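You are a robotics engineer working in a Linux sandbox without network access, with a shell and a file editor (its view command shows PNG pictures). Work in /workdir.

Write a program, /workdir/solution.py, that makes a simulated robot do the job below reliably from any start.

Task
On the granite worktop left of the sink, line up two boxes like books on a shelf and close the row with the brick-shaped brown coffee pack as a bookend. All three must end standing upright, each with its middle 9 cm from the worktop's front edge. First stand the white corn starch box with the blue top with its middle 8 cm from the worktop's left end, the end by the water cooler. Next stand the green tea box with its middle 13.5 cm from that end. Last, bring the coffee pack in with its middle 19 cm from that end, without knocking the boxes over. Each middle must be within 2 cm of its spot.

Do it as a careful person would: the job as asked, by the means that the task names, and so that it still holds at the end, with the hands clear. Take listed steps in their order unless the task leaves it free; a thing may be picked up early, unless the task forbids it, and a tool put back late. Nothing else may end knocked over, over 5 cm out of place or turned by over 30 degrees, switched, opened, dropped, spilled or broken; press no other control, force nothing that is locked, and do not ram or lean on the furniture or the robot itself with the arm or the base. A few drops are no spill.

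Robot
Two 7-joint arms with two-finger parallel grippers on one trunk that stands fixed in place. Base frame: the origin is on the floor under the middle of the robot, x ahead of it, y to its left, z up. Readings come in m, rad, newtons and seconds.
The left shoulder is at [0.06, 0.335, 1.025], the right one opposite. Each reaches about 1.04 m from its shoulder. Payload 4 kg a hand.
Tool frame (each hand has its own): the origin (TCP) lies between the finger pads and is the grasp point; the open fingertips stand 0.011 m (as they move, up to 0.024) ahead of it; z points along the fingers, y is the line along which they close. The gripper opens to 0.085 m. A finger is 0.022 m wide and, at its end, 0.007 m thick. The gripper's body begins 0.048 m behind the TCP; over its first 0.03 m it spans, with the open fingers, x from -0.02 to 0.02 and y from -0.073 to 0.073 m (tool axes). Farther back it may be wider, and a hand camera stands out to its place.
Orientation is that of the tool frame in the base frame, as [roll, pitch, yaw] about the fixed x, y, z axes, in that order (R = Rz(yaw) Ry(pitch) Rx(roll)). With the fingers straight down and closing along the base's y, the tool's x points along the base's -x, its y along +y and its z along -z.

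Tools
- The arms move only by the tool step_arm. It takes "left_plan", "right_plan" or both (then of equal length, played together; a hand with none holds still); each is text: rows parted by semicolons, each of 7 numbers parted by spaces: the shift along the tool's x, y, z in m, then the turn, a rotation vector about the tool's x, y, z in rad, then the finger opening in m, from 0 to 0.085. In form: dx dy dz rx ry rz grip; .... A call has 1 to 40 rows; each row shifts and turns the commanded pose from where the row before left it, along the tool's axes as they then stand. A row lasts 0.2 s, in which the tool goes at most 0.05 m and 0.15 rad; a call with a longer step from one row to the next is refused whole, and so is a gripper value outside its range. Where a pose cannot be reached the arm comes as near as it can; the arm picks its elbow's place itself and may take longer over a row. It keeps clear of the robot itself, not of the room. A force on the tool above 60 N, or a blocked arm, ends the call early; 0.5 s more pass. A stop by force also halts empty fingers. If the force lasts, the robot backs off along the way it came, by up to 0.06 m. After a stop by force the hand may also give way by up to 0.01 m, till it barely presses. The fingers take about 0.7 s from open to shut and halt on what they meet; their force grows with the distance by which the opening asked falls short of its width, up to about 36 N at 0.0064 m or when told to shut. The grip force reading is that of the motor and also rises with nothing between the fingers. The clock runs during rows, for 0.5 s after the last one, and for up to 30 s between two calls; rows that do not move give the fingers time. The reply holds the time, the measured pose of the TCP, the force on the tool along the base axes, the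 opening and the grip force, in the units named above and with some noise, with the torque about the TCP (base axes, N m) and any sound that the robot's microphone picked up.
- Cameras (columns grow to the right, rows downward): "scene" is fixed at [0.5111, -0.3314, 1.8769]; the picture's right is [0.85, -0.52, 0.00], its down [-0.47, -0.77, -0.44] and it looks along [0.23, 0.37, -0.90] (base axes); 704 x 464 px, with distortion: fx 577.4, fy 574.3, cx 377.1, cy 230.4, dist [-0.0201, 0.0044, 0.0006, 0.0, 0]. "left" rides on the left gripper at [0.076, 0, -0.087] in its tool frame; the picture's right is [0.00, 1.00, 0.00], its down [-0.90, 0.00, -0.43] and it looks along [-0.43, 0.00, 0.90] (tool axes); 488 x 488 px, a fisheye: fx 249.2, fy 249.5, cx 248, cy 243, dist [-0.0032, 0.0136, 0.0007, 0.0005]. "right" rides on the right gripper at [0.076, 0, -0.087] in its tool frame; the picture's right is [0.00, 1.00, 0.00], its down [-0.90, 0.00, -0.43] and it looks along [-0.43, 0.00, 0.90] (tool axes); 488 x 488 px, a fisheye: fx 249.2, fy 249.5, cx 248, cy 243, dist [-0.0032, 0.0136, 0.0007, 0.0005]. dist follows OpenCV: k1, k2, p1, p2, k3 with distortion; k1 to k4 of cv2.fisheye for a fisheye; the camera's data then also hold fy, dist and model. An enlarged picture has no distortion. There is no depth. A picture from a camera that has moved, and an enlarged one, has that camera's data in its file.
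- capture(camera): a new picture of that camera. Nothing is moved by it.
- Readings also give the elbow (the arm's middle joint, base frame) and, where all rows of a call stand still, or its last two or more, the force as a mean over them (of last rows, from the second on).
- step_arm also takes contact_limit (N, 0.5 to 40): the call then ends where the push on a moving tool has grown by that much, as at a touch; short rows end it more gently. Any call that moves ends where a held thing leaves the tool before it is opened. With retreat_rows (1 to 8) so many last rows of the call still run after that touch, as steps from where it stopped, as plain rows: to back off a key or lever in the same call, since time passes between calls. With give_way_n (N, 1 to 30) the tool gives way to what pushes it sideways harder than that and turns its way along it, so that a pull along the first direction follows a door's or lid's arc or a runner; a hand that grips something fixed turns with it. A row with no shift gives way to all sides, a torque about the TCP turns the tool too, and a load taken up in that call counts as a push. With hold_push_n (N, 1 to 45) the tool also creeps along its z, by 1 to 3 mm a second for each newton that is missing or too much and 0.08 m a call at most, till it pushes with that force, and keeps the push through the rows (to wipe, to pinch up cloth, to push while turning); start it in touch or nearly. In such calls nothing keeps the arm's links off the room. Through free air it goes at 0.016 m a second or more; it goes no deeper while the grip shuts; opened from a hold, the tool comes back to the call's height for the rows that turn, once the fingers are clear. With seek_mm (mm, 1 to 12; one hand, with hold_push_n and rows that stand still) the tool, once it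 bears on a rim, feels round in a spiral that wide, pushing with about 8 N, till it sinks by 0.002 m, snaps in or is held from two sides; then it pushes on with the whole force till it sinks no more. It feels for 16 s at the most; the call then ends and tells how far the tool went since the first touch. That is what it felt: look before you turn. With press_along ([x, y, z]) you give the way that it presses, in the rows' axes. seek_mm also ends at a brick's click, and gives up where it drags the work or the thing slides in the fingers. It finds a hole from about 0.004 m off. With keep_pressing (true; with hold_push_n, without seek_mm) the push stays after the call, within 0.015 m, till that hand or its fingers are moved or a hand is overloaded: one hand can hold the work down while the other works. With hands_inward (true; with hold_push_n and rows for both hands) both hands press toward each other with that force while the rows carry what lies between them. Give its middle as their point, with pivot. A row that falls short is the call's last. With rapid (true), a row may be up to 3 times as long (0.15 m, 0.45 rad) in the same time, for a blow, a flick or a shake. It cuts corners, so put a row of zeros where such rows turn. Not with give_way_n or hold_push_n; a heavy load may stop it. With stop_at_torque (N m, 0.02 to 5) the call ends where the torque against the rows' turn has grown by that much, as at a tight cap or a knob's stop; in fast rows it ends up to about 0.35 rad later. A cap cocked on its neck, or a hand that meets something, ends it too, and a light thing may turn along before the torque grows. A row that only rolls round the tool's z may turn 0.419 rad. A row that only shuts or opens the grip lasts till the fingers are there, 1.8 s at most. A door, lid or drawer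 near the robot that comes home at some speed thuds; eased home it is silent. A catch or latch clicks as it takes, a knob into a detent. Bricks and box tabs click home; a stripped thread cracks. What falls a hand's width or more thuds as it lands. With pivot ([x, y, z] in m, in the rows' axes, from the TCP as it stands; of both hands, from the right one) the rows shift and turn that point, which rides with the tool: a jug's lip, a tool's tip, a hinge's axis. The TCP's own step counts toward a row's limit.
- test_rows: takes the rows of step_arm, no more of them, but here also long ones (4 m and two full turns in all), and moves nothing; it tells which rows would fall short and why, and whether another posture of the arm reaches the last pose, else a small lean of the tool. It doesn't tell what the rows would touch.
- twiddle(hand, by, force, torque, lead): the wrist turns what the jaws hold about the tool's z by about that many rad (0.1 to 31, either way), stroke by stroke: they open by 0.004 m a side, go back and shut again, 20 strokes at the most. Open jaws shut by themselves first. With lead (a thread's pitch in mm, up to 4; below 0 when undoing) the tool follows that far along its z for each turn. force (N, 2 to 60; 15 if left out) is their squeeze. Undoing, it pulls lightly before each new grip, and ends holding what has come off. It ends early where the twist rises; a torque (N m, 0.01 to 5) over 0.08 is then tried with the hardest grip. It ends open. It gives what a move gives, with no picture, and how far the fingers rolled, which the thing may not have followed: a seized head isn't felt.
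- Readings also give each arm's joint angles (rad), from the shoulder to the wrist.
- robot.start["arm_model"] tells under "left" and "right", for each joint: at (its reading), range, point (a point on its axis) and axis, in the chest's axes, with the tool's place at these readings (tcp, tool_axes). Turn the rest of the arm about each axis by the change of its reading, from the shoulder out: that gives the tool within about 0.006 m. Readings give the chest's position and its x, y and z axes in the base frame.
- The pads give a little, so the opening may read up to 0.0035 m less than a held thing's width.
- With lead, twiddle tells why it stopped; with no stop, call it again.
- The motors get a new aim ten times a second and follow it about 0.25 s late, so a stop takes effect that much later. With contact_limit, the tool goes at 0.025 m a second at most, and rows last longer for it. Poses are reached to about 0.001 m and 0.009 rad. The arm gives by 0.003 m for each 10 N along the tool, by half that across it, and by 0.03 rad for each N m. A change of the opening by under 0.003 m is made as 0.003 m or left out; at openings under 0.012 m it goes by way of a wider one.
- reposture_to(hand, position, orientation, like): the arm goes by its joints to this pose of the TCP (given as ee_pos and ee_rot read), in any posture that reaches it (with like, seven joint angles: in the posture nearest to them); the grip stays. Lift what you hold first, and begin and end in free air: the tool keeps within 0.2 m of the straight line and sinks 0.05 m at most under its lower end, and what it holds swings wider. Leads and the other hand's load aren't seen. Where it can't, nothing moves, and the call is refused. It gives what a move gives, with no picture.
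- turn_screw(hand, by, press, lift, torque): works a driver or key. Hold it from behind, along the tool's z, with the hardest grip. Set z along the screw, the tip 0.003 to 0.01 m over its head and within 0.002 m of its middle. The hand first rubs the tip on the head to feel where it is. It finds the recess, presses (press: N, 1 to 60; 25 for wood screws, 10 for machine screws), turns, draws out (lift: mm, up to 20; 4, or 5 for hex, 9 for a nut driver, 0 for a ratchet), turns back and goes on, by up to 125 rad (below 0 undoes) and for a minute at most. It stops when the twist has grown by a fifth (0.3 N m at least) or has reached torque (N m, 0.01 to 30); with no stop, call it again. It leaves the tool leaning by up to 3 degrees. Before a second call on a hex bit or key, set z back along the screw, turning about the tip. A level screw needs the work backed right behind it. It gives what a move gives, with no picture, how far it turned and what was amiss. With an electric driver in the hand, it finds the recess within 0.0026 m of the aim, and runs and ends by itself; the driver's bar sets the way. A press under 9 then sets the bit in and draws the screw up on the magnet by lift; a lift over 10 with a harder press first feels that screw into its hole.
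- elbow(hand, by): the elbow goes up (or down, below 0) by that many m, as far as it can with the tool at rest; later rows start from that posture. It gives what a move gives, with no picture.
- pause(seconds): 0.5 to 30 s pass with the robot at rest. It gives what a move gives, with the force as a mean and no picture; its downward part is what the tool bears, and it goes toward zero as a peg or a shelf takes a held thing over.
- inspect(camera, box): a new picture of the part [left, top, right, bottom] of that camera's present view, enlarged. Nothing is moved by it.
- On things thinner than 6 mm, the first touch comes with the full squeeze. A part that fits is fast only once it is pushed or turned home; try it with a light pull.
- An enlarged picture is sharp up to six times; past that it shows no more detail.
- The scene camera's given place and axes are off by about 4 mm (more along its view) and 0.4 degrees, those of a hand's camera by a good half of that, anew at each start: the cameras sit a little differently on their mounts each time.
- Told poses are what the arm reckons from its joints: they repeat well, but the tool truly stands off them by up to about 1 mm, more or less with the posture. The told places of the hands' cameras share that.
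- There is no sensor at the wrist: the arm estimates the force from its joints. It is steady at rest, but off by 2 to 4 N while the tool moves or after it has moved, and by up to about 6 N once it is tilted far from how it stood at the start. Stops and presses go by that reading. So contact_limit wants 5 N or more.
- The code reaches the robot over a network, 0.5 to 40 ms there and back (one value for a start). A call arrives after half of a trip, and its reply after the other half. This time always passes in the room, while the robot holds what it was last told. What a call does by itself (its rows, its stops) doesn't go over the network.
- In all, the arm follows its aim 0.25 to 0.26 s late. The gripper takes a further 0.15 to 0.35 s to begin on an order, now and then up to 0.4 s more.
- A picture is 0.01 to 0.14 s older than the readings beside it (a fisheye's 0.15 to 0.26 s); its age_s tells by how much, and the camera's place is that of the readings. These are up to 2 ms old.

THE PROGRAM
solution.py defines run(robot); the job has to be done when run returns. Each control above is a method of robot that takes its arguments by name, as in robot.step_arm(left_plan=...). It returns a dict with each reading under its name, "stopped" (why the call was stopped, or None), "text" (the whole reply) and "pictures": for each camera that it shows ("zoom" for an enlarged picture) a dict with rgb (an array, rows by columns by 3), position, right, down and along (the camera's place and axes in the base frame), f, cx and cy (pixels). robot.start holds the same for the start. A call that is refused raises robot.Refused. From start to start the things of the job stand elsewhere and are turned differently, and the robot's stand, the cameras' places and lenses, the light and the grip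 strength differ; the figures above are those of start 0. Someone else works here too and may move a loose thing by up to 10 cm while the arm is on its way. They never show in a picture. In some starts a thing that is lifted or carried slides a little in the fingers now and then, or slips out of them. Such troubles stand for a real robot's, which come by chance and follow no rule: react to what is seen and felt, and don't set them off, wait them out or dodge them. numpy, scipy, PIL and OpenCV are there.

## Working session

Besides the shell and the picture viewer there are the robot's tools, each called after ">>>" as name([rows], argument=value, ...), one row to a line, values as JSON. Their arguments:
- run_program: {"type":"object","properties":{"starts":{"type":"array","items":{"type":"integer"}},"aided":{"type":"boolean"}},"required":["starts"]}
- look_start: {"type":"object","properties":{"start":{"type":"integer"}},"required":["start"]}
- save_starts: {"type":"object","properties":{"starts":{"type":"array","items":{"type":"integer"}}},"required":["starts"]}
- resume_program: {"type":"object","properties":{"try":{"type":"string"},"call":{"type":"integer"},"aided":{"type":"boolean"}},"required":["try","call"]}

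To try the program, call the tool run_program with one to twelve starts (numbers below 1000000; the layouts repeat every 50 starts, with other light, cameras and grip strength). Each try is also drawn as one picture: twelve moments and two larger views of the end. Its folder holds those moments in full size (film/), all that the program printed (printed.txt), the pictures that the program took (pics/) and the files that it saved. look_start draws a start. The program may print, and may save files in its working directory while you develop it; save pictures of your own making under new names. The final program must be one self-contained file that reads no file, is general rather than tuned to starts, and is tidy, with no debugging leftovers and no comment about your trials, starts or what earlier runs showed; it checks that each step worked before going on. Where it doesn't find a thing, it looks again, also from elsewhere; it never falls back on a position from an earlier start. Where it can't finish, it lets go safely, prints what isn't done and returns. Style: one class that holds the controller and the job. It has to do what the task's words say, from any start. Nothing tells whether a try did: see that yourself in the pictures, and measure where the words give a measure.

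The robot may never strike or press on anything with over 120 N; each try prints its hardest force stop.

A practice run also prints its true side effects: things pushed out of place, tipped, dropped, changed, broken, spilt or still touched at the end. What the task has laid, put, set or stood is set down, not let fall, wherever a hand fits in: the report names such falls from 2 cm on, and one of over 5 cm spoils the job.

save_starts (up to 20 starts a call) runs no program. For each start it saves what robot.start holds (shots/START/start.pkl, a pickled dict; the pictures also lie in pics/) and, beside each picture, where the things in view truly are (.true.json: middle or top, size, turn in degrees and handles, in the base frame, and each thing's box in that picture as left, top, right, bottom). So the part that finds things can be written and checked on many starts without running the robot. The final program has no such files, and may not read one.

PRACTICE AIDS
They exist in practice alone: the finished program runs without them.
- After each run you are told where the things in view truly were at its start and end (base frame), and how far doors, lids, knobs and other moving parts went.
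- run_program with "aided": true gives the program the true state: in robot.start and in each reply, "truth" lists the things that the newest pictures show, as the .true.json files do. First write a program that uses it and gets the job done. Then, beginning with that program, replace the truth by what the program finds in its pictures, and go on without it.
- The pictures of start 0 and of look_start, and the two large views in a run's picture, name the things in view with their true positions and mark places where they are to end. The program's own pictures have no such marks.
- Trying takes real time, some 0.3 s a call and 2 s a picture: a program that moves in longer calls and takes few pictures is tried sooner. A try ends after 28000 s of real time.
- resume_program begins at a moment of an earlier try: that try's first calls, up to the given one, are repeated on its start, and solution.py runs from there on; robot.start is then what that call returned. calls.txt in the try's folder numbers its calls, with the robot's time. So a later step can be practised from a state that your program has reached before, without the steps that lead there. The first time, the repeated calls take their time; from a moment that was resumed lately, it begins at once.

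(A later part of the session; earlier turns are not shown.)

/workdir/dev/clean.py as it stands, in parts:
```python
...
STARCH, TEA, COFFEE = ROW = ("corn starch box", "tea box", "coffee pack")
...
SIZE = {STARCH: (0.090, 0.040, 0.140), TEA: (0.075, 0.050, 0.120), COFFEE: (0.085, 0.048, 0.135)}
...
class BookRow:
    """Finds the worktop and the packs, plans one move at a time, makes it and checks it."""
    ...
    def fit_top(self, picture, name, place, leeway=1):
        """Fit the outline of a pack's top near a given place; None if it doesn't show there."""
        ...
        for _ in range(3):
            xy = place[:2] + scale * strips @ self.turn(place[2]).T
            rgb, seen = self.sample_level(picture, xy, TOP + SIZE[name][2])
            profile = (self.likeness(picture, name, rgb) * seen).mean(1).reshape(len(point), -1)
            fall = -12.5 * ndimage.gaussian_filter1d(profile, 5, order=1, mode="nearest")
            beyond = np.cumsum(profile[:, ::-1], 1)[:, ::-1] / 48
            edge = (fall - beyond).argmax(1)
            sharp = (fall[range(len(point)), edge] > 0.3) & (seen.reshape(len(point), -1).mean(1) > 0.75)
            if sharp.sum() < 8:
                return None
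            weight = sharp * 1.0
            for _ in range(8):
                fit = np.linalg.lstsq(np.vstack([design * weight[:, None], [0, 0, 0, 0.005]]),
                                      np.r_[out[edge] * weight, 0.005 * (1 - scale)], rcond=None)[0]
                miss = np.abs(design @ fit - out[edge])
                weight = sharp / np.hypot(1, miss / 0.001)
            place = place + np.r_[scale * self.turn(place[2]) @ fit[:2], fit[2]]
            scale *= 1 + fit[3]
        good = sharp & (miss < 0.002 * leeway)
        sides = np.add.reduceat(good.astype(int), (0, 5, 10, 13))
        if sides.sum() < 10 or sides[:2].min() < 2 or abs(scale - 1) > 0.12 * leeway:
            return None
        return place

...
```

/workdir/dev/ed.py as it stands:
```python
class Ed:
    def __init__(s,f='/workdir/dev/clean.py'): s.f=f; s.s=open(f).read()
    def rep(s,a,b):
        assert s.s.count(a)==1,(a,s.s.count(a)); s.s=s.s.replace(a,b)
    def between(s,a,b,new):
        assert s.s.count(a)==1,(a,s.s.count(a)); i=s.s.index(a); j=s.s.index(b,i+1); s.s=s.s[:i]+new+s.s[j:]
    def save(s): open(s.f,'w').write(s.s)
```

>>> run_program(starts=[9,29,11,12,13,14,16,17,18,19,20,21], aided=true)

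```text
start 9: the program ran to its end; ended at 275 s after 158 calls; force stops 0; side effects: none; picture: runs/010_start9/film.png
truly, at the start (base frame, m): corn starch box middle [0.828, -0.105, 0.97], turned 0.0 degrees; granite worktop left end top [0.88, -0.12, 0.9], turned -90.0 degrees; mate tea box middle [0.912, -0.232, 0.96], turned 0.0 degrees; coffee pack middle [0.775, -0.319, 0.967], turned 0.0 degrees
truly, at the end (base frame, m): corn starch box middle [0.816, 0.136, 0.97], turned 0.0 degrees; granite worktop left end top [0.88, -0.12, 0.9], turned -90.0 degrees; mate tea box middle [0.816, 0.078, 0.96], turned 0.0 degrees; coffee pack middle [0.816, 0.025, 0.967], turned 0.0 degrees
truly, parts that move: sink cabinet top drawer slides from 0 (shut) to 360 (open) mm: 0 at the start, 0 to 0 on the way, 0 at the end; sandwich toaster switch turns from -10 (shut) to 10 (open) degrees: -10 at the start, -10 to -10 on the way, -10 at the end; sandwich toaster lid turns from 0 (shut) to 96 (open) degrees: -0 at the start, -0 to -0 on the way, -0 at the end; sink cabinet second drawer slides from 0 (shut) to 360 (open) mm: 0 at the start, 0 to 0 on the way, 0 at the end
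 223.7 #106 NEAR coffee pack False
All three stand on their spots.
corR8 teaR8 teaL8 cofR12 cofR cofR12 t=275

start 29: the program ran to its end; ended at 257 s after 147 calls; force stops 0; side effects: none; picture: runs/010_start29/film.png
truly, at the start (base frame, m): corn starch box middle [0.734, -0.089, 0.97], turned 0.0 degrees; granite worktop left end top [0.78, -0.12, 0.9], turned -90.0 degrees; mate tea box middle [0.699, -0.152, 0.96], turned 0.0 degrees; coffee pack middle [0.744, -0.267, 0.967], turned 0.0 degrees
truly, at the end (base frame, m): corn starch box middle [0.716, 0.134, 0.97], turned 0.0 degrees; granite worktop left end top [0.78, -0.12, 0.9], turned -90.0 degrees; mate tea box middle [0.717, 0.077, 0.96], turned 0.0 degrees; coffee pack middle [0.72, 0.023, 0.967], turned 0.0 degrees; steel flask lid middle [0.915, -0.11, 1.065], turned -90.0 degrees
truly, parts that move: sandwich toaster switch turns from -10 (shut) to 10 (open) degrees: -10 at the start, -10 to -10 on the way, -10 at the end; sandwich toaster lid turns from 0 (shut) to 96 (open) degrees: -0 at the start, -0 to -0 on the way, -0 at the end
All three stand on their spots.
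teaR8 corR9 teaR8 teaR9 cofR17 cofR16 t=257

start 11: the program ran to its end; ended at 318 s after 183 calls; force stops 0; side effects: none; picture: runs/010_start11/film.png
truly, at the start (base frame, m): corn starch box middle [0.801, -0.002, 0.97], turned 0.0 degrees; granite worktop left end top [0.83, -0.07, 0.9], turned -90.0 degrees; mate tea box middle [0.774, -0.145, 0.96], turned 0.0 degrees; coffee pack middle [0.708, -0.284, 0.967], turned 0.0 degrees
truly, at the end (base frame, m): corn starch box middle [0.764, 0.184, 0.97], turned 0.0 degrees; granite worktop left end top [0.83, -0.07, 0.9], turned -90.0 degrees; mate tea box middle [0.766, 0.129, 0.96], turned 0.0 degrees; coffee pack middle [0.768, 0.074, 0.967], turned 0.0 degrees
truly, parts that move: sink cabinet top drawer slides from 0 (shut) to 360 (open) mm: 0 at the start, 0 to 0 on the way, 0 at the end; sandwich toaster switch turns from -10 (shut) to 10 (open) degrees: -10 at the start, -10 to -10 on the way, -10 at the end; sandwich toaster lid turns from 0 (shut) to 96 (open) degrees: -0 at the start, -0 to -0 on the way, -0 at the end; sink cabinet second drawer slides from 0 (shut) to 360 (open) mm: 0 at the start, 0 to 0 on the way, 0 at the end
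All three stand on their spots.
corL8 teaR7 teaL8 teaL7 cofR8 cofL9 t=318

start 12: the program ran to its end; ended at 275 s after 155 calls; force stops 0; side effects: none; picture: runs/010_start12/film.png
truly, at the start (base frame, m): corn starch box middle [0.683, 0.013, 0.97], turned 0.0 degrees; granite worktop left end top [0.78, -0.02, 0.9], turned -90.0 degrees; mate tea box middle [0.831, -0.129, 0.96], turned 0.0 degrees; coffee pack middle [0.822, -0.247, 0.967], turned 0.0 degrees
truly, at the end (base frame, m): corn starch box middle [0.715, 0.233, 0.97], turned -1.0 degrees; granite worktop left end top [0.78, -0.02, 0.9], turned -90.0 degrees; mate tea box middle [0.715, 0.17, 0.96], turned 0.0 degrees; coffee pack middle [0.712, 0.121, 0.967], turned 0.0 degrees; white saucer middle [0.88, 0.2, 0.91], turned -90.0 degrees
truly, parts that move: sandwich toaster switch turns from -10 (shut) to 10 (open) degrees: -10 at the start, -10 to -10 on the way, -10 at the end; sandwich toaster lid turns from 0 (shut) to 96 (open) degrees: -0 at the start, -0 to -0 on the way, -0 at the end; sink cabinet second drawer slides from 0 (shut) to 360 (open) mm: 0 at the start, 0 to 0 on the way, 0 at the end
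All three stand on their spots.
corL8 teaR11 teaL11 cofR16 cofL15 t=274

start 13: the program ran to its end; ended at 283 s after 155 calls; force stops 0; side effects: none; picture: runs/010_start13/film.png
truly, at the start (base frame, m): corn starch box middle [0.746, -0.027, 0.97], turned 0.0 degrees; granite worktop left end top [0.83, -0.07, 0.9], turned -90.0 degrees; mate tea box middle [0.728, -0.168, 0.96], turned 0.0 degrees; coffee pack middle [0.914, -0.229, 0.967], turned 0.0 degrees
truly, at the end (base frame, m): corn starch box middle [0.767, 0.183, 0.97], turned 0.0 degrees; granite worktop left end top [0.83, -0.07, 0.9], turned -90.0 degrees; mate tea box middle [0.766, 0.127, 0.96], turned 0.0 degrees; coffee pack middle [0.77, 0.071, 0.967], turned 0.0 degrees
truly, parts that move: sandwich toaster switch turns from -10 (shut) to 10 (open) degrees: -10 at the start, -10 to -10 on the way, -10 at the end; sandwich toaster lid turns from 0 (shut) to 96 (open) degrees: -0 at the start, -0 to -0 on the way, -0 at the end; sink cabinet second drawer slides from 0 (shut) to 360 (open) mm: 0 at the start, 0 to 0 on the way, 0 at the end
All three stand on their spots.
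corL9 teaR9 teaL8 cofR10 cofL10 t=283

start 14: the program ran to its end; ended at 239 s after 138 calls; force stops 0; side effects: none; picture: runs/010_start14/film.png
truly, at the start (base frame, m): corn starch box middle [0.688, -0.044, 0.97], turned 0.0 degrees; granite worktop left end top [0.78, -0.07, 0.9], turned -90.0 degrees; mate tea box middle [0.81, -0.147, 0.96], turned 0.0 degrees; coffee pack middle [0.729, -0.271, 0.967], turned 0.0 degrees
truly, at the end (base frame, m): corn starch box middle [0.715, 0.184, 0.97], turned -1.0 degrees; granite worktop left end top [0.78, -0.07, 0.9], turned -90.0 degrees; mate tea box middle [0.715, 0.128, 0.96], turned 0.0 degrees; coffee pack middle [0.717, 0.074, 0.967], turned 0.0 degrees; white saucer middle [0.88, 0.15, 0.91], turned -90.0 degrees
truly, parts that move: sandwich toaster switch turns from -10 (shut) to 10 (open) degrees: -10 at the start, -10 to -10 on the way, -10 at the end; sandwich toaster lid turns from 0 (shut) to 96 (open) degrees: -0 at the start, -0 to -0 on the way, -0 at the end; sink cabinet second drawer slides from 0 (shut) to 360 (open) mm: 0 at the start, 0 to 0 on the way, 0 at the end
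All three stand on their spots.
corL9 teaR9 teaL8 cofR11 cofR13 t=239

start 16: the program ran to its end; ended at 259 s after 149 calls; force stops 0; side effects: none; picture: runs/010_start16/film.png
truly, at the start (base frame, m): corn starch box middle [0.792, -0.093, 0.97], turned 0.0 degrees; granite worktop left end top [0.88, -0.12, 0.9], turned -90.0 degrees; mate tea box middle [0.76, -0.17, 0.96], turned 0.0 degrees; coffee pack middle [0.864, -0.351, 0.967], turned 0.0 degrees
truly, at the end (base frame, m): corn starch box middle [0.817, 0.131, 0.97], turned 0.0 degrees; granite worktop left end top [0.88, -0.12, 0.9], turned -90.0 degrees; mate tea box middle [0.817, 0.074, 0.96], turned 0.0 degrees; coffee pack middle [0.818, 0.02, 0.967], turned 0.0 degrees
truly, parts that move: sink cabinet top drawer slides from 0 (shut) to 360 (open) mm: 0 at the start, 0 to 0 on the way, 0 at the end; sandwich toaster switch turns from -10 (shut) to 10 (open) degrees: -10 at the start, -10 to -10 on the way, -10 at the end; sandwich toaster lid turns from 0 (shut) to 96 (open) degrees: -0 at the start, -0 to -0 on the way, -0 at the end; sink cabinet second drawer slides from 0 (shut) to 360 (open) mm: 0 at the start, 0 to 0 on the way, 0 at the end
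All three stand on their spots.
corL11 teaR10 teaL8 cofR21 cofR20 t=259

start 17: the program ran to its end; ended at 260 s after 149 calls; force stops 0; side effects: none; picture: runs/010_start17/film.png
truly, at the start (base frame, m): corn starch box middle [0.84, -0.045, 0.97], turned 0.0 degrees; granite worktop left end top [0.83, -0.07, 0.9], turned -90.0 degrees; mate tea box middle [0.877, -0.199, 0.96], turned 0.0 degrees; coffee pack middle [0.712, -0.32, 0.967], turned 0.0 degrees
truly, at the end (base frame, m): corn starch box middle [0.768, 0.183, 0.97], turned 0.0 degrees; granite worktop left end top [0.83, -0.07, 0.9], turned -90.0 degrees; mate tea box middle [0.768, 0.127, 0.96], turned 0.0 degrees; coffee pack middle [0.769, 0.072, 0.967], turned 0.0 degrees
truly, parts that move: sandwich toaster switch turns from -10 (shut) to 10 (open) degrees: -10 at the start, -10 to -10 on the way, -10 at the end; sandwich toaster lid turns from 0 (shut) to 96 (open) degrees: -0 at the start, -0 to -0 on the way, -0 at the end; sink cabinet top drawer slides from 0 (shut) to 360 (open) mm: 0 at the start, 0 to 0 on the way, 0 at the end; sink cabinet second drawer slides from 0 (shut) to 360 (open) mm: 0 at the start, 0 to 0 on the way, 0 at the end
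All three stand on their spots.
corL10 teaR8 teaL7 cofR13 cofL13 t=260

start 18: the program ran to its end; ended at 263 s after 145 calls; force stops 0; side effects: none; picture: runs/010_start18/film.png
truly, at the start (base frame, m): corn starch box middle [0.85, -0.036, 0.97], turned 0.0 degrees; granite worktop left end top [0.83, -0.12, 0.9], turned -90.0 degrees; mate tea box middle [0.861, -0.139, 0.96], turned 0.0 degrees; coffee pack middle [0.84, -0.267, 0.967], turned 0.0 degrees
truly, at the end (base frame, m): corn starch box middle [0.766, 0.133, 0.97], turned 0.0 degrees; granite worktop left end top [0.83, -0.12, 0.9], turned -90.0 degrees; mate tea box middle [0.768, 0.078, 0.96], turned 0.0 degrees; coffee pack middle [0.77, 0.024, 0.967], turned 0.0 degrees
truly, parts that move: sandwich toaster switch turns from -10 (shut) to 10 (open) degrees: -10 at the start, -10 to -10 on the way, -10 at the end; sandwich toaster lid turns from 0 (shut) to 96 (open) degrees: -0 at the start, -0 to -0 on the way, -0 at the end; sink cabinet second drawer slides from 0 (shut) to 360 (open) mm: 0 at the start, 0 to 0 on the way, 0 at the end
All three stand on their spots.
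corL8 teaR9 teaL9 cofR13 cofR13 t=263

start 19: the program ran to its end; ended at 260 s after 136 calls; force stops 0; side effects: none; picture: runs/010_start19/film.png
truly, at the start (base frame, m): corn starch box middle [0.833, -0.041, 0.97], turned 0.0 degrees; mate tea box middle [0.845, -0.134, 0.96], turned 0.0 degrees; coffee pack middle [0.857, -0.241, 0.967], turned 0.0 degrees
truly, at the end (base frame, m): corn starch box middle [0.815, 0.134, 0.97], turned 0.0 degrees; granite worktop left end top [0.88, -0.12, 0.9], turned -90.0 degrees; mate tea box middle [0.816, 0.075, 0.96], turned 0.0 degrees; coffee pack middle [0.819, 0.021, 0.967], turned 0.0 degrees
truly, parts that move: sandwich toaster switch turns from -10 (shut) to 10 (open) degrees: -10 at the start, -10 to -10 on the way, -10 at the end; sandwich toaster lid turns from 0 (shut) to 96 (open) degrees: -0 at the start, -0 to -0 on the way, -0 at the end; sink cabinet top drawer slides from 0 (shut) to 360 (open) mm: 0 at the start, 0 to 0 on the way, 0 at the end; sink cabinet second drawer slides from 0 (shut) to 360 (open) mm: 0 at the start, 0 to 0 on the way, 0 at the end
All three stand on their spots.
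corL9 teaR7 teaL7 cofR17 cofR17 t=260

start 20: the program ran to its end; ended at 291 s after 151 calls; force stops 0; side effects: none; picture: runs/010_start20/film.png
truly, at the start (base frame, m): corn starch box middle [0.862, -0.013, 0.97], turned 0.0 degrees; granite worktop left end top [0.88, -0.07, 0.9], turned -90.0 degrees; mate tea box middle [0.908, -0.12, 0.96], turned 0.0 degrees; coffee pack middle [0.965, -0.312, 0.967], turned 0.0 degrees
truly, at the end (base frame, m): corn starch box middle [0.81, 0.183, 0.97], turned 0.0 degrees; granite worktop left end top [0.88, -0.07, 0.9], turned -90.0 degrees; mate tea box middle [0.812, 0.12, 0.96], turned 0.0 degrees; coffee pack middle [0.815, 0.07, 0.967], turned 0.0 degrees
truly, parts that move: sandwich toaster switch turns from -10 (shut) to 10 (open) degrees: -10 at the start, -10 to -10 on the way, -10 at the end; sandwich toaster lid turns from 0 (shut) to 96 (open) degrees: -0 at the start, -0 to -0 on the way, -0 at the end; sink cabinet second drawer slides from 0 (shut) to 360 (open) mm: 0 at the start, 0 to 0 on the way, 0 at the end; sink cabinet top drawer slides from 0 (shut) to 360 (open) mm: 0 at the start, 0 to 0 on the way, 0 at the end
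All three stand on their spots.
corL9 teaR9 teaL9 cofR14 cofL14 t=291

start 21: the program ran to its end; ended at 249 s after 140 calls; force stops 0; side effects: none; picture: runs/010_start21/film.png
truly, at the start (base frame, m): corn starch box middle [0.676, -0.005, 0.97], turned 0.0 degrees; granite worktop left end top [0.78, -0.07, 0.9], turned -90.0 degrees; mate tea box middle [0.664, -0.128, 0.96], turned 0.0 degrees; coffee pack middle [0.741, -0.303, 0.967], turned 0.0 degrees
truly, at the end (base frame, m): corn starch box middle [0.718, 0.184, 0.97], turned -1.0 degrees; granite worktop left end top [0.78, -0.07, 0.9], turned -90.0 degrees; mate tea box middle [0.718, 0.128, 0.96], turned 0.0 degrees; coffee pack middle [0.721, 0.075, 0.967], turned 0.0 degrees; white saucer middle [0.88, 0.15, 0.91], turned -90.0 degrees
truly, parts that move: sandwich toaster switch turns from -10 (shut) to 10 (open) degrees: -10 at the start, -10 to -10 on the way, -10 at the end; sandwich toaster lid turns from 0 (shut) to 96 (open) degrees: -0 at the start, -0 to -0 on the way, -0 at the end; sink cabinet second drawer slides from 0 (shut) to 360 (open) mm: 0 at the start, 0 to 0 on the way, 0 at the end
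All three stand on their spots.
corL7 teaR7 teaL10 cofR16 cofR19 t=249
```

```bash
cd /workdir/dev; grep -c OK fz_n.txt fz_d.txt; grep -c FAIL fz_n.txt fz_d.txt; grep -v "^[0-9]* OK .*cmax [0-4]\." fz_n.txt | cut -c1-170 | head -90; cd ..; grep -E "CORNER|VIEW|SHIFT|TRUTH|TAKE|STOP|NEAR.*False|REACH" runs/010_start20/events.txt | cut -c1-200
```

```text
fz_n.txt:44
fz_d.txt:38
fz_n.txt:0
fz_d.txt:0
  19.5 #9 CORNER [0.728  0.2625 0.    ] {'left': array([ 3.4,  2.2, -1. ]), 'right': array([0.8, 0.8, 3.2])}
  25.4 #13 VIEW right [('tea bo', '+2.6 -2.0 +0.3deg'), ('coffee', '-0.1 -1.1 -0.0deg')]
  32.9 #17 VIEW left [('corn s', '+1.7 -1.8 +0.2deg'), ('tea bo', '+2.4 -2.7 -0.2deg')]
  34.6 #19 VIEW left [('corn s', '+1.6 -1.2 +0.0deg'), ('tea bo', '+2.1 -1.9 +0.1deg')]
  34.6 #19 SHIFT corn s left p70 in21 dr20 lane0.090 lift0.012 ->0.080 +24/+16 cost 0.30
  48.8 #27 TAKE corn starch box True 0.04 9.1 asked 0.0375
  50.3 #28 TRUTH corn starch box [0.862, -0.013, 0.97] 0.0 -> [0.86, -0.012, 0.981] 0.0 1
  56.4 #29 TRUTH corn starch box [0.86, -0.012, 0.981] 0.0 -> [0.812, 0.183, 0.979] 0.0 3
  59.5 #31 TRUTH corn starch box [0.812, 0.183, 0.979] 0.0 -> [0.812, 0.183, 0.972] 0.0 2
  59.5 #31 STOP lower stopped in row 13 (left hand): the force on the tool changed by as much as was a [0.1, -4.0, -1.8] 0.0396 7.1
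  61.3 #32 STOP lower stopped in row 7 (left hand): the force on the tool changed by as much as was as [-0.2, -3.9, -2.0] 0.0396 7.8
  62.4 #33 TRUTH corn starch box [0.812, 0.183, 0.972] 0.0 -> [0.81, 0.183, 0.97] 0.0 0
  67.8 #36 VIEW left [('corn s', '+0.5 -1.6 +0.0deg')]
  91.2 #40 VIEW right [('tea bo', '+2.6 -1.6 -0.2deg'), ('coffee', '-1.2 +1.5 +0.3deg')]
  91.2 #40 SHIFT tea bo right p80 in21 dr28 lane0.090 lift0.012 ->0.220 +24/+16 cost 0.40
 113.9 #50 TAKE tea box True 0.0496 8.7 asked 0.0465
 115.4 #51 TRUTH tea box [0.908, -0.12, 0.96] 0.0 -> [0.909, -0.122, 0.972] 0.0 0
 121.9 #52 TRUTH tea box [0.909, -0.122, 0.972] 0.0 -> [0.815, 0.044, 0.971] 0.0 0
 125.4 #54 TRUTH tea box [0.815, 0.044, 0.971] 0.0 -> [0.816, 0.044, 0.96] 0.0 0
 132.7 #58 VIEW right [('corn s', '+2.0 -1.0 +0.4deg'), ('tea bo', '+2.5 -1.2 -0.1deg')]
 142.9 #62 VIEW left [('corn s', '+1.7 -0.8 +0.2deg'), ('tea bo', '+2.5 -1.8 -0.1deg')]
 142.9 #62 SHIFT tea bo left p90 in-6 dr28 lane0.090 lift0.012 ->0.145 +24/+5 cost 1.94
 161.3 #72 TAKE tea box True 0.0496 9.0 asked 0.0465
 163.0 #73 TRUTH tea box [0.816, 0.043, 0.96] 0.0 -> [0.815, 0.044, 0.972] 1.0 0
 165.9 #74 TRUTH tea box [0.815, 0.044, 0.972] 1.0 -> [0.811, 0.119, 0.968] 0.0 4
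 168.5 #76 TRUTH tea box [0.811, 0.119, 0.968] 0.0 -> [0.811, 0.119, 0.962] 0.0 3
 168.5 #76 STOP lower stopped in row 10 (left hand): the force on the tool changed by as much as was a [0.3, -5.0, -1.9] 0.0496 8.9
 171.0 #77 TRUTH tea box [0.811, 0.119, 0.962] 0.0 -> [0.812, 0.119, 0.96] 1.0 0
 179.5 #81 VIEW left [('corn s', '+0.9 -1.6 +0.2deg'), ('tea bo', '+1.3 -1.4 -0.2deg')]
 187.8 #84 VIEW right [('coffee', '+0.4 -1.6 -0.2deg')]
 187.8 #84 SHIFT coffee right p70 in21 dr20 lane0.090 lift0.012 ->0.240 +24/+10 cost 0.66
 203.5 #92 TAKE coffee pack True 0.0476 14.5 asked 0.0435
 205.2 #93 TRUTH coffee pack [0.965, -0.314, 0.968] 0.0 -> [0.965, -0.313, 0.979] 0.0 0
 213.8 #94 TRUTH coffee pack [0.965, -0.313, 0.979] 0.0 -> [0.818, -0.065, 0.979] 0.0 0
 216.8 #95 TRUTH coffee pack [0.818, -0.065, 0.979] 0.0 -> [0.819, 0.024, 0.979] 0.0 1
 220.3 #97 TRUTH coffee pack [0.819, 0.024, 0.979] 0.0 -> [0.819, 0.023, 0.968] 0.0 0
 227.0 #101 VIEW right [('corn s', '+2.2 -1.1 +0.9deg'), ('tea bo', '+2.1 -0.4 -1.0deg'), ('coffee', '+0.9 -1.3 -0.9deg')]
 244.0 #105 VIEW left [('corn s', '+1.0 -0.4 +1.0deg'), ('tea bo', '+1.3 -0.0 -1.2deg'), ('coffee', '+0.8 -0.9 -0.9deg')]
 244.0 #105 SHIFT coffee left p90 in9 dr1 lane0.090 lift0.005 ->0.190 +24/+16 cost 2.15
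 257.7 #113 TAKE coffee pack True 0.0476 14.1 asked 0.0435
 259.0 #114 TRUTH coffee pack [0.819, 0.023, 0.968] 0.0 -> [0.819, 0.025, 0.971] 0.0 0
 263.5 #115 TRUTH tea box [0.812, 0.119, 0.96] 1.0 -> [0.812, 0.123, 0.961] 1.0 3
 263.5 #115 TRUTH coffee pack [0.819, 0.025, 0.971] 0.0 -> [0.815, 0.074, 0.969] 0.0 3
 265.5 #117 STOP lower stopped in row 7 (left hand): the force on the tool changed by as much as was as [-0.6, -5.5, -2.5] 0.0476 16.9
 267.3 #118 STOP lower stopped in row 6 (left hand): the force on the tool changed by as much as was as [0.7, -6.0, -3.6] 0.0476 16.8
 268.4 #119 TRUTH tea box [0.812, 0.121, 0.961] 1.0 -> [0.812, 0.12, 0.96] 0.0 0
 268.4 #119 TRUTH coffee pack [0.815, 0.072, 0.968] 0.0 -> [0.815, 0.07, 0.967] 0.0 0
 273.9 #122 VIEW left [('corn s', '+1.0 -2.2 +0.1deg'), ('tea bo', '+0.5 -2.1 -0.3deg'), ('coffee', '-1.4 -1.8 -0.0deg')]
 275.8 #124 VIEW left [('corn s', '+0.8 -1.5 +0.0deg'), ('tea bo', '+0.7 -2.3 +0.3deg'), ('coffee', '-0.5 -0.5 -1.4deg')]
```

View /workdir/runs/010_start12/film.png

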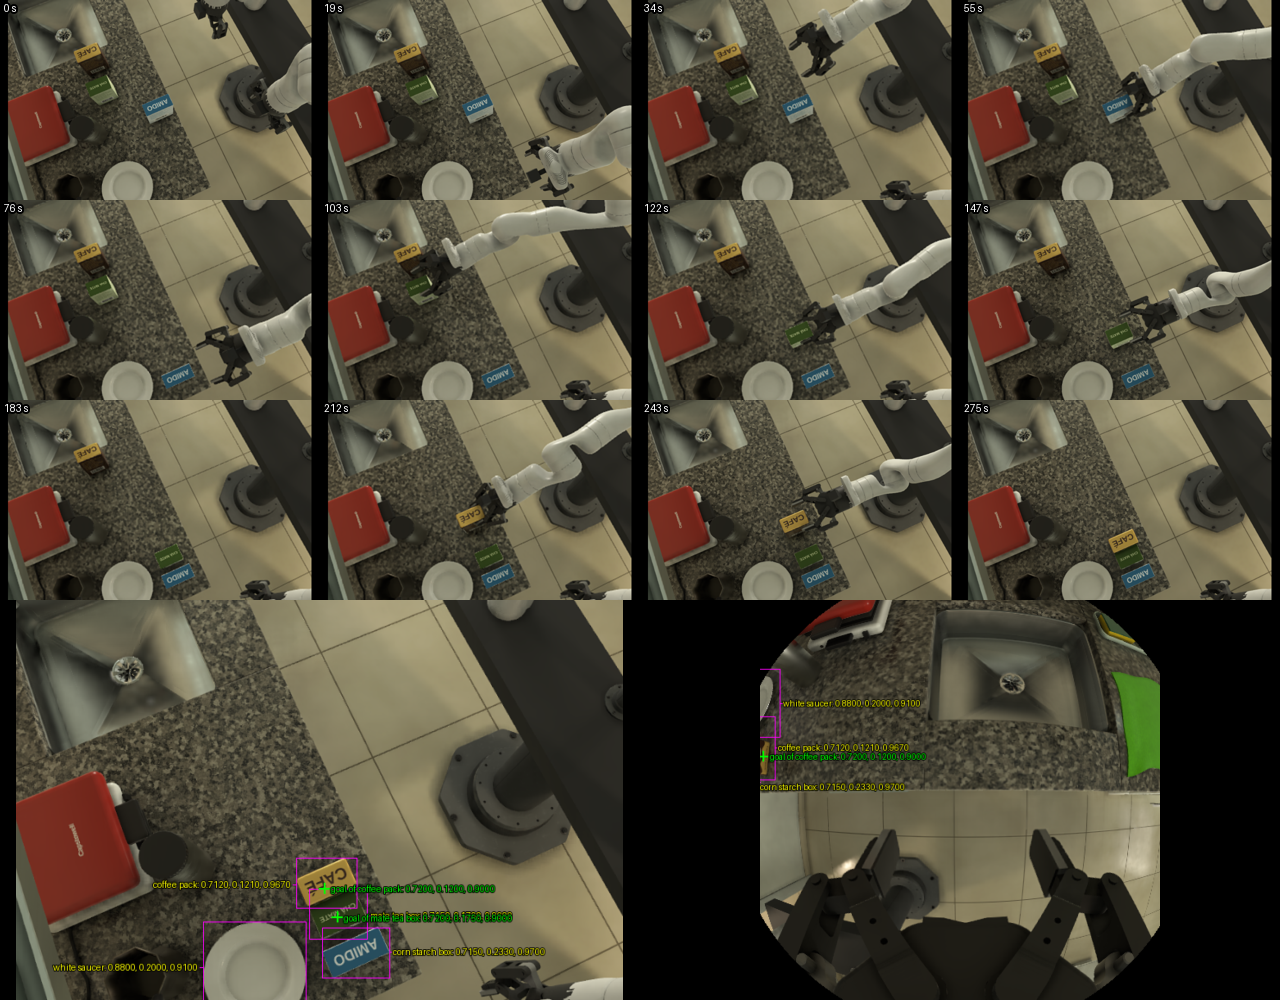

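```bash
cd /workdir && cat dev/tn.py dev/sheet.py; grep -E "SHIFT|NEAR" runs/010_start9/events.txt | tail -9; python dev/sheet.py 010_start9:106,118,121,124 2>&1 | tail -3
```

```text
import sys,glob,pickle; sys.path.insert(0,'/workdir/dev')
from clean import *
class R: start={}
b=BookRow(R); E=[]
for d in sorted(sum([glob.glob('/workdir/runs/'+a) for a in sys.argv[1:]],[])):
    log=pickle.load(open(d+'/log.pkl','rb'))
    for r in log:
        if r['cam']=='scene' or r['corner'] is None: continue
        h=r['cam']; p,A=r['pose'][h]; pic=dict(r['pic'],camera=h); pic['rgb']=pic['rgb'].astype(np.float32); pic['position']=pic['position']+A@r['mount'][h]
        b.corner=r['corner']
        if r['tag']=='view':
            ft=b.find_top; b.find_top=lambda *a:None; b.find_packs(pic); b.find_top=ft
        if not r['tag'].startswith('near'): continue
        name=r['tag'][5:]
        f=b.fit_top(pic,name,r['places'][name],2); t=r['truth'][name]
        if f is not None: E.append(1e3*(f[:2]-t['centre'][:2]))
        if f is None or np.abs(f[:2]-t['centre'][:2]).max()>.005: print(d[-10:],r['n'],name[:6],'pitch %.0f dz %.0f'%(np.degrees(np.arccos(-A[2,2])),1e3*(p[2]-.9-SIZE[name][2])),None if f is None else np.round([*(1e3*(f[:2]-t['centre'][:2])),np.degrees(f[2])-t['yaw']],1), np.round(1e3*(r['places'][name][:2]-t['centre'][:2]),1))
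print(len(E),np.mean(E,0),np.std(E,0))
import pickle,sys,cv2,numpy as np
def sheet(items,path='/tmp/a.png',cols=4):
    ims=[]
    for r in items:
        im=cv2.resize(r['pic']['rgb'][...,::-1].copy(),(488,488)); cv2.putText(im,f"{r['n']} {r['tag']}",(5,20),0,.6,(0,255,255),2); ims.append(im)
    while len(ims)%cols: ims.append(ims[0]*0)
    cv2.imwrite(path,np.vstack([np.hstack(ims[k:k+cols]) for k in range(0,len(ims),cols)]))
if __name__=='__main__':
    items=[]
    for a in sys.argv[1:]:
        d,ns=a.split(':'); log=pickle.load(open(f'/workdir/runs/{d}/log.pkl','rb'))
        items+=[r for r in log if str(r['n']) in ns.split(',')]
    sheet(items,cols=3)
 178.2 #84 SHIFT coffee right p70 in21 dr20 lane0.090 lift0.012 ->0.240 +24/+16 cost 0.49
 185.2 #87 NEAR coffee pack True
 191.6 #90 NEAR coffee pack True
 213.1 #100 SHIFT coffee right p90 in15 dr1 lane0.090 lift0.005 ->0.190 +24/+16 cost 2.02
 219.1 #103 NEAR coffee pack True
 223.7 #106 NEAR coffee pack False
 229.2 #109 SHIFT coffee right p90 in15 dr1 lane0.090 lift0.005 ->0.190 +24/+16 cost 2.01
 235.2 #112 NEAR coffee pack True
 240.0 #115 NEAR coffee pack True
```

```bash
cd /workdir && python dev/sheet.py 010_start9:103,106,115 && python dev/tn.py '010*' '009*'
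```

```text
009_start2 122 coffee pitch 90 dz -0 None [-0.6 -1.3]
09_start25 66 tea bo pitch 90 dz -28 [ 6.  -0.2 -0.1] [1.5 0.9]
010_start9 106 coffee pitch 90 dz -1 None [-1.2 -0.1]
218 [ 0.16486317 -0.0442876 ] [1.55384052 0.95112531]
```

View /tmp/a.png

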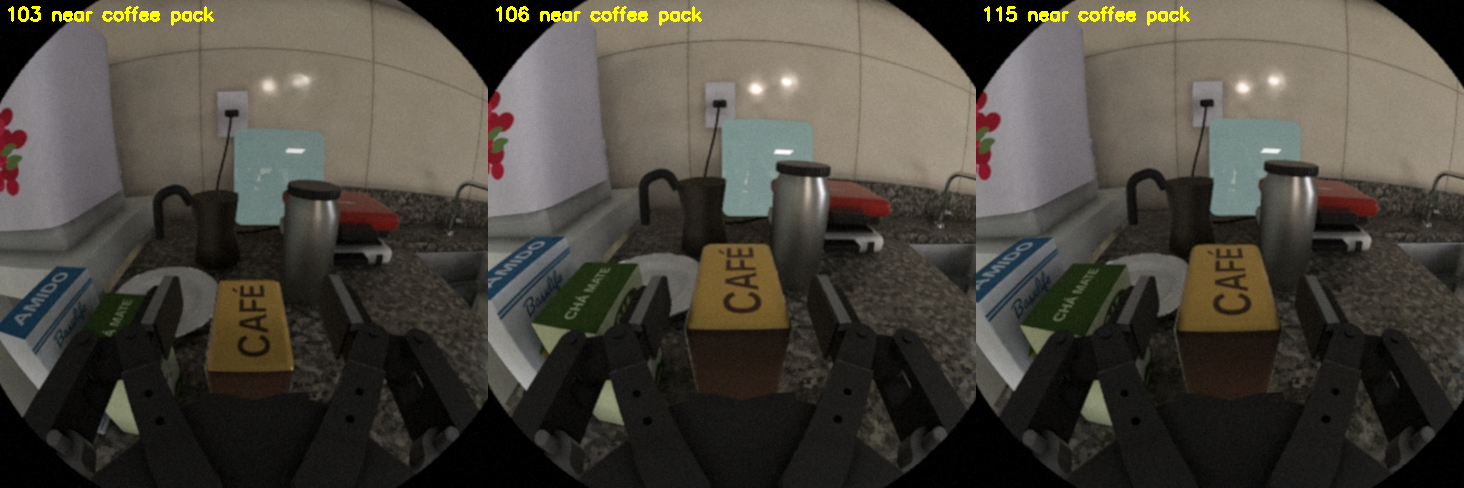

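```bash
cd /workdir && cat > dev/t2.py <<'E'
import sys,glob,pickle,inspect,textwrap; sys.path.insert(0,'/workdir/dev')
from clean import *
import clean
src=textwrap.dedent(inspect.getsource(BookRow.fit_top)).replace("    good = sharp","    self.dbg=(out[edge],sharp,miss,scale,place,rgb,profile)\n    good = sharp")
exec(src,clean.__dict__); BookRow.fit_top=clean.fit_top
class R: start={}
b=BookRow(R); np.set_printoptions(suppress=True,linewidth=200)
ims=[]
for d in sorted(sum([glob.glob('/workdir/runs/'+a) for a in sys.argv[1:]],[])):
    log=pickle.load(open(d+'/log.pkl','rb'))
    for r in log:
        if r['cam']=='scene' or r['corner'] is None or r['tag']!='near coffee pack': continue
        h=r['cam']; p,A=r['pose'][h]; pic=dict(r['pic'],camera=h); pic['rgb']=pic['rgb'].astype(np.float32); pic['position']=pic['position']+A@r['mount'][h]
        if p[2]>1.04 or A[2,2]<-.1: continue
        b.corner=r['corner']; b.granite=r['granite']
        f=b.fit_top(pic,COFFEE,r['places'][COFFEE],2); o,sh,mi,sc,pl,rgb,pr=b.dbg
        print(d[-10:],r['n'],f is not None,'%.3f'%sc,(o*1e3).round(0).astype(int),sh.astype(int),(mi<.004).sum())
E
python dev/t2.py '010*' '009*'
```

```text
09_start10 121 True 0.977 [ 0 -1  0 -1  0 -4 -4 -4 -1  0  0  0  1  0  0  1] [1 1 1 1 1 1 1 1 1 1 1 1 1 1 1 1] 13
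09_start15 89 True 0.987 [-1  0  0 -1  0 -3 -3 -3 -3  0  1  1  0  1  0  2] [1 1 1 1 1 1 1 1 1 1 1 1 1 1 1 1] 16
009_start2 122 False 1.004 [ 0 -1 -1 -2  0 -5 -4 -4 -4  0  0  1  1  0  1  0] [1 1 1 1 1 1 1 1 1 1 1 1 1 1 1 1] 12
009_start2 131 True 0.992 [ 0 -1 -1 -1  0 -4 -4 -4 -4  0  0  1  1  0  0  1] [1 1 1 1 1 1 1 1 1 1 1 1 1 1 1 1] 14
09_start25 108 True 1.008 [ 0 -1  0  0  0 -3 -4 -4 -4 -1  1  1  0  1  0  2] [1 1 1 1 1 1 1 1 1 1 1 1 1 1 1 1] 15
009_start4 107 True 1.030 [ 0  0 -1 -1 -1 -5 -5 -4 -1 -1  0  1  1  0  1  2] [1 1 1 1 1 1 1 1 1 1 1 1 1 1 1 1] 13
009_start6 105 True 0.954 [-1 -1 -1  0 -1 -2 -3 -2 -2  6  1  1  0  0  1  1] [1 1 1 1 1 1 1 1 1 1 1 1 1 1 1 1] 15
009_start7 117 True 0.967 [-1  0  0 -1  0 -3 -3 -3 -3 -1  1  1  0  0  1  2] [1 1 1 1 1 1 1 1 1 1 1 1 1 1 1 1] 16
009_start8 105 True 1.005 [-1  0 -1 -1  0 -3 -4 -3 -3 -1  0  0  1  1  1  2] [1 1 1 1 1 1 1 1 1 1 1 1 1 1 1 1] 16
10_start11 141 True 0.991 [-1  0 -1  0  0 -3 -3 -3 -3  0  1  0  1  0  1  4] [1 1 1 1 1 1 1 1 1 1 1 1 1 1 1 1] 16
10_start12 113 True 0.991 [-1 -1  0 -1 -1 -3 -3 -3 -2  0  1  1  0  1  1  2] [1 1 1 1 1 1 1 1 1 1 1 1 1 1 1 1] 16
10_start13 116 True 0.959 [-1 -1  0  0  0 -2 -3 -3 -3  0  1  1  0  0  0  2] [1 1 1 1 1 1 1 1 1 1 1 1 1 1 1 1] 16
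10_start14 101 True 0.998 [-1 -1  0  0  0 -4 -4 -4 -3 -1  1  1  0  1  0  3] [1 1 1 1 1 1 1 1 1 1 1 1 1 1 1 1] 14
10_start16 109 True 0.978 [ 0 -1 -1 -1 -1 -4 -4 -4 -4 -1  1  0  1  1  0  1] [1 1 1 1 1 1 1 1 1 1 1 1 1 1 1 1] 13
10_start17 110 True 0.999 [ 0 -1  0  0  0 -4 -4 -4 -3  0  0  0  0  0  0  2] [1 1 1 1 1 1 1 1 1 1 1 1 1 1 1 1] 15
10_start18 106 True 0.964 [ 0 -1  0  0  0 -3 -4 -3 -3  0  0  1  1  0  1  2] [1 1 1 1 1 1 1 1 1 1 1 1 1 1 1 1] 16
10_start19 99 True 0.971 [-1 -1  0  0  0 -2 -3 -2 -3  0  1  1  0  0  1  2] [1 1 1 1 1 1 1 1 1 1 1 1 1 1 1 1] 16
10_start20 111 True 0.991 [ 0 -1 -1 -1  0 -4 -4 -3 -1  0  0  1  1  0  1  2] [1 1 1 1 1 1 1 1 1 1 1 1 1 1 1 1] 16
10_start21 102 True 0.978 [ 0  0  0  0  0 -3 -4 -3 -3  0  0  0  1  0  1  1] [1 1 1 1 1 1 1 1 1 1 1 1 1 1 1 1] 16
10_start29 107 True 0.960 [-2 -2 -1 -1  0 -2 -2 -2 -2  0  1  1  1  1  1  3] [1 1 1 1 1 1 1 1 1 1 1 1 1 1 1 1] 16
010_start9 106 False 0.998 [ 0  0  0  0  0 -5 -5 -5 -4 -1  0  0  0  0  0  2] [1 1 1 1 1 1 1 1 1 0 1 1 1 1 1 1] 12
010_start9 115 True 0.987 [ 0 -1 -1 -1  0 -4 -4 -4 -3 -1  0  1  1  1  0  3] [1 1 1 1 1 1 1 1 1 1 1 1 1 1 1 1] 16
```

```bash
cd /workdir && cat > dev/t3.py <<'E'
import sys,glob,pickle,inspect,textwrap; sys.path.insert(0,'/workdir/dev')
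from clean import *
import clean,collections
src=textwrap.dedent(inspect.getsource(BookRow.fit_top)).replace("        if sharp.sum() < 8:","        return np.where(sharp,out[edge],np.nan)\n        if sharp.sum() < 8:")
exec(src,clean.__dict__); BookRow.fit_top=clean.fit_top
class R: start={}
b=BookRow(R); np.set_printoptions(suppress=True,linewidth=200)
D=collections.defaultdict(list)
for d in sorted(sum([glob.glob('/workdir/runs/'+a) for a in sys.argv[1:]],[])):
    log=pickle.load(open(d+'/log.pkl','rb'))
    for r in log:
        if r['cam']=='scene' or r['corner'] is None or r['cam'] not in r['granite']: continue
        h=r['cam']; p,A=r['pose'][h]; pic=dict(r['pic'],camera=h); pic['rgb']=pic['rgb'].astype(np.float32); pic['position']=pic['position']+A@r['mount'][h]
        b.corner=r['corner']; b.granite=r['granite']
        if r['tag']=='held': continue
        for n in ROW:
            t=r['truth'].get(n)
            if not t or abs(t['centre'][1]-p[1])>.01: continue
            o=b.fit_top(pic,n,np.r_[t['centre'][:2],np.radians(t['yaw'])])
            D[n,r['tag'][:4], A[2,2]>-.1].append(o)
for k,v in sorted(D.items()):
    v=np.array(v)*1e3; print(k,len(v)); print('   ',np.nanmedian(v,0).round(1)); print('   ',np.nanstd(v,0).round(1))
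E
python dev/t3.py '010*' '009*' 2>/dev/null
```

```text
('coffee pack', 'near', np.False_) 42
    [-1.2 -1.4 -1.5 -1.5 -1.5 -2.5 -2.2 -2.2 -2.  -2.  -1.  -1.  -1.2 -2.4 -2.2 -2.2]
    [3.8 0.9 0.9 0.9 1.  0.6 0.6 0.6 0.8 0.7 0.6 0.6 0.6 1.2 1.3 1.3]
('coffee pack', 'near', np.True_) 44
    [-1.9 -1.7 -1.7 -1.9 -1.6 -2.5 -2.9 -2.5 -2.2 -1.  -0.1 -0.1  0.  -1.7 -1.7 -1. ]
    [1.1 1.2 1.2 1.3 1.5 1.  1.  1.  1.1 1.8 0.9 1.  1.  2.1 2.3 2.7]
('coffee pack', 'view', np.False_) 74
    [-1.  -1.  -0.9 -0.7 -0.6 -0.9 -0.7 -0.7 -1.2 -1.5 -0.2 -0.2 -0.2 -1.  -1.  -1.2]
    [1.  1.  1.1 1.1 1.2 1.7 1.7 1.4 1.1 1.2 0.6 0.7 0.7 1.1 1.3 1.5]
('corn starch box', 'near', np.False_) 44
    [-1.  -1.  -1.2 -1.2 -1.2 -1.  -1.  -1.  -1.  -0.9 -1.9 -1.9 -2.  -0.4 -0.5 -0.5]
    [0.8 0.8 0.8 0.9 0.9 0.7 0.7 0.7 0.8 0.8 0.7 0.7 0.7 1.4 1.5 1.5]
('corn starch box', 'view', np.False_) 38
    [-1.7 -1.9 -1.7 -2.  -2.  -0.7 -0.7 -0.7 -0.7 -0.9 -2.7 -2.5 -2.5 -0.7 -0.7 -0.7]
    [0.8 0.9 0.8 1.  1.  0.8 0.8 0.8 0.9 0.8 0.8 0.8 0.8 1.  1.  1.2]
('tea box', 'near', np.False_) 46
    [-0.7 -0.7 -0.7 -0.9 -1.  -1.  -1.1 -1.  -1.  -1.  -1.2 -1.2 -1.2 -0.4 -0.4 -0.5]
    [0.9 0.9 0.9 0.9 1.  0.7 0.7 0.7 0.7 0.8 0.8 0.8 0.8 1.7 1.7 1.7]
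('tea box', 'near', np.True_) 44
    [-0.7 -0.7 -0.7 -0.9 -1.  -0.7 -0.7 -0.7 -0.2 -0.7 -2.  -2.  -2.   0.8  1.3  0.4]
    [1.  1.  1.  1.1 1.1 0.9 1.  1.  1.1 1.1 1.2 1.2 1.2 3.2 2.7 2.7]
('tea box', 'view', np.False_) 109
    [-1.5 -1.5 -1.7 -1.7 -1.7 -1.  -0.7 -0.7 -0.7 -1.  -2.5 -2.5 -2.5 -0.2 -0.2 -0.2]
    [1.1 1.1 1.1 1.2 1.2 1.  1.  1.1 1.1 1.2 0.8 0.8 0.8 1.1 1.1 1.2]
```

```bash
cd /workdir/dev && cat > tv.py <<'E'
import sys,glob,pickle,collections; sys.path.insert(0,'/workdir/dev')
from clean import *
class R: start={}
b=BookRow(R); np.set_printoptions(suppress=True,linewidth=200)
D=collections.defaultdict(list); miss=collections.Counter()
for d in sorted(sum([glob.glob('/workdir/runs/'+a) for a in sys.argv[1:]],[])):
    log=pickle.load(open(d+'/log.pkl','rb'))
    for r in log:
        if r['corner'] is None or r['tag']=='held' or r['cam'] not in r['granite']: continue
        h=r['cam']; pic=dict(r['pic'],camera=h); pic['rgb']=pic['rgb'].astype(np.float32)
        if h!='scene': p,A=r['pose'][h]; pic['position']=pic['position']+A@r['mount'][h]
        b.corner=r['corner']; b.granite=r['granite']; kind='scen' if h=='scene' else r['tag'][:4]
        for n in ROW:
            t=r['truth'].get(n)
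            if not t: continue
            tp=np.r_[t['centre'][:2],np.radians(t['yaw'])]
            if kind=='near' and n!=r['tag'][5:]: continue
            if kind=='view' and np.hypot(*(tp-pic['position'])[:2])>.26: continue
            o=b.fit_top(pic,n,tp+[.002,-.002,.02],2 if kind=='near' else 1)
            if kind=='view': kind2='view'+('0' if abs(tp[1]-p[1])<.015 else 'S')
            else: kind2=kind
            if o is None: miss[n,kind2]+=1
            else: D[n,kind2].append((o-tp)*[1e3,1e3,57.3])
for k,v in sorted(D.items()):
    v=np.array(v); print(k,len(v),'miss',miss[k],np.mean(v,0).round(1),np.std(v,0).round(1),np.abs(v).max(0).round(1))
E
python tv.py '010*' '009*'; python - <<'E'
from ed import Ed
e=Ed()
e.rep('TINT = {','LABEL = {STARCH: (0.087, 0.038), TEA: (0.073, 0.048), COFFEE: (0.083, 0.044)}     # coloured part of the top\nTINT = {')
e.rep('half = np.array(SIZE[name][:2]) / 2','half = np.array(LABEL[name]) / 2')
e.save()
E
echo; python tv.py '010*' '009*'
```

```text
('coffee pack', 'near') 84 miss 2 [-0.8 -0.1  0.1] [1.2 1.1 0.6] [3.5 3.1 2.3]
('coffee pack', 'scen') 181 miss 74 [-2.4 -0.7 -0.1] [5.5 4.2 0.8] [11.7 10.5  2.9]
('coffee pack', 'view0') 74 miss 0 [-0.5 -0.1 -0.5] [0.9 1.1 0.4] [2.3 3.4 1.6]
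('coffee pack', 'viewS') 47 miss 7 [-0.6  1.7 -0.2] [1.2 1.6 0.8] [3.2 6.2 3. ]
('corn starch box', 'near') 44 miss 0 [0.7 0.1 0.2] [1.  0.8 0.2] [3.4 2.4 0.5]
('corn starch box', 'scen') 255 miss 0 [-2.  -0.4 -0. ] [4.8 4.2 0.5] [9.9 9.6 2.3]
('corn starch box', 'view0') 38 miss 0 [0.9 0.5 0.1] [0.8 0.8 0.3] [2.4 1.7 1.1]
('corn starch box', 'viewS') 145 miss 0 [1.  0.1 0.5] [0.8 1.1 0.4] [3.  3.4 1.8]
('tea box', 'near') 90 miss 0 [ 0.8 -0.   0.2] [1.6 0.9 0.3] [6.  2.4 1.3]
('tea box', 'scen') 251 miss 4 [-2.3 -0.3 -0.1] [4.9 4.2 0.5] [10.2  9.7  3.5]
('tea box', 'view0') 109 miss 0 [1.1 0.3 0.1] [0.9 1.1 0.3] [3.1 2.5 0.9]
('tea box', 'viewS') 71 miss 1 [ 0.9 -0.2 -0.3] [1.  1.  0.6] [3.1 3.3 1.7]

('coffee pack', 'near') 86 miss 0 [-0.7 -0.3  0.2] [1.2 0.9 0.5] [3.4 3.  1.4]
('coffee pack', 'scen') 114 miss 141 [-0.8 -1.2 -0.6] [5.5 4.4 1.1] [9.7 9.1 4.3]
('coffee pack', 'view0') 74 miss 0 [-0.3 -0.3 -0.4] [0.8 1.  0.5] [2.  3.3 1.8]
('coffee pack', 'viewS') 42 miss 12 [-0.8  1.5 -0.5] [1.  1.5 0.8] [2.5 5.2 2.4]
('corn starch box', 'near') 44 miss 0 [0.7 0.1 0.1] [1.  0.8 0.2] [3.4 2.4 0.4]
('corn starch box', 'scen') 255 miss 0 [-2.1 -0.4 -0. ] [4.8 4.2 0.4] [9.6 9.6 1.3]
('corn starch box', 'view0') 38 miss 0 [0.9 0.5 0.2] [0.8 0.8 0.3] [2.4 1.7 1. ]
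('corn starch box', 'viewS') 145 miss 0 [1.  0.  0.4] [0.9 1.1 0.4] [2.9 3.7 1.6]
('tea box', 'near') 90 miss 0 [ 0.9 -0.   0.2] [1.6 0.9 0.4] [6.2 2.4 1.3]
('tea box', 'scen') 251 miss 4 [-2.3 -0.3 -0.1] [4.9 4.2 0.5] [10.3  9.7  4. ]
('tea box', 'view0') 109 miss 0 [1.1 0.2 0.1] [0.9 1.1 0.3] [3.1 2.6 0.9]
('tea box', 'viewS') 71 miss 1 [ 0.9 -0.2 -0.3] [1.  1.  0.6] [3.1 3.1 1.6]
```

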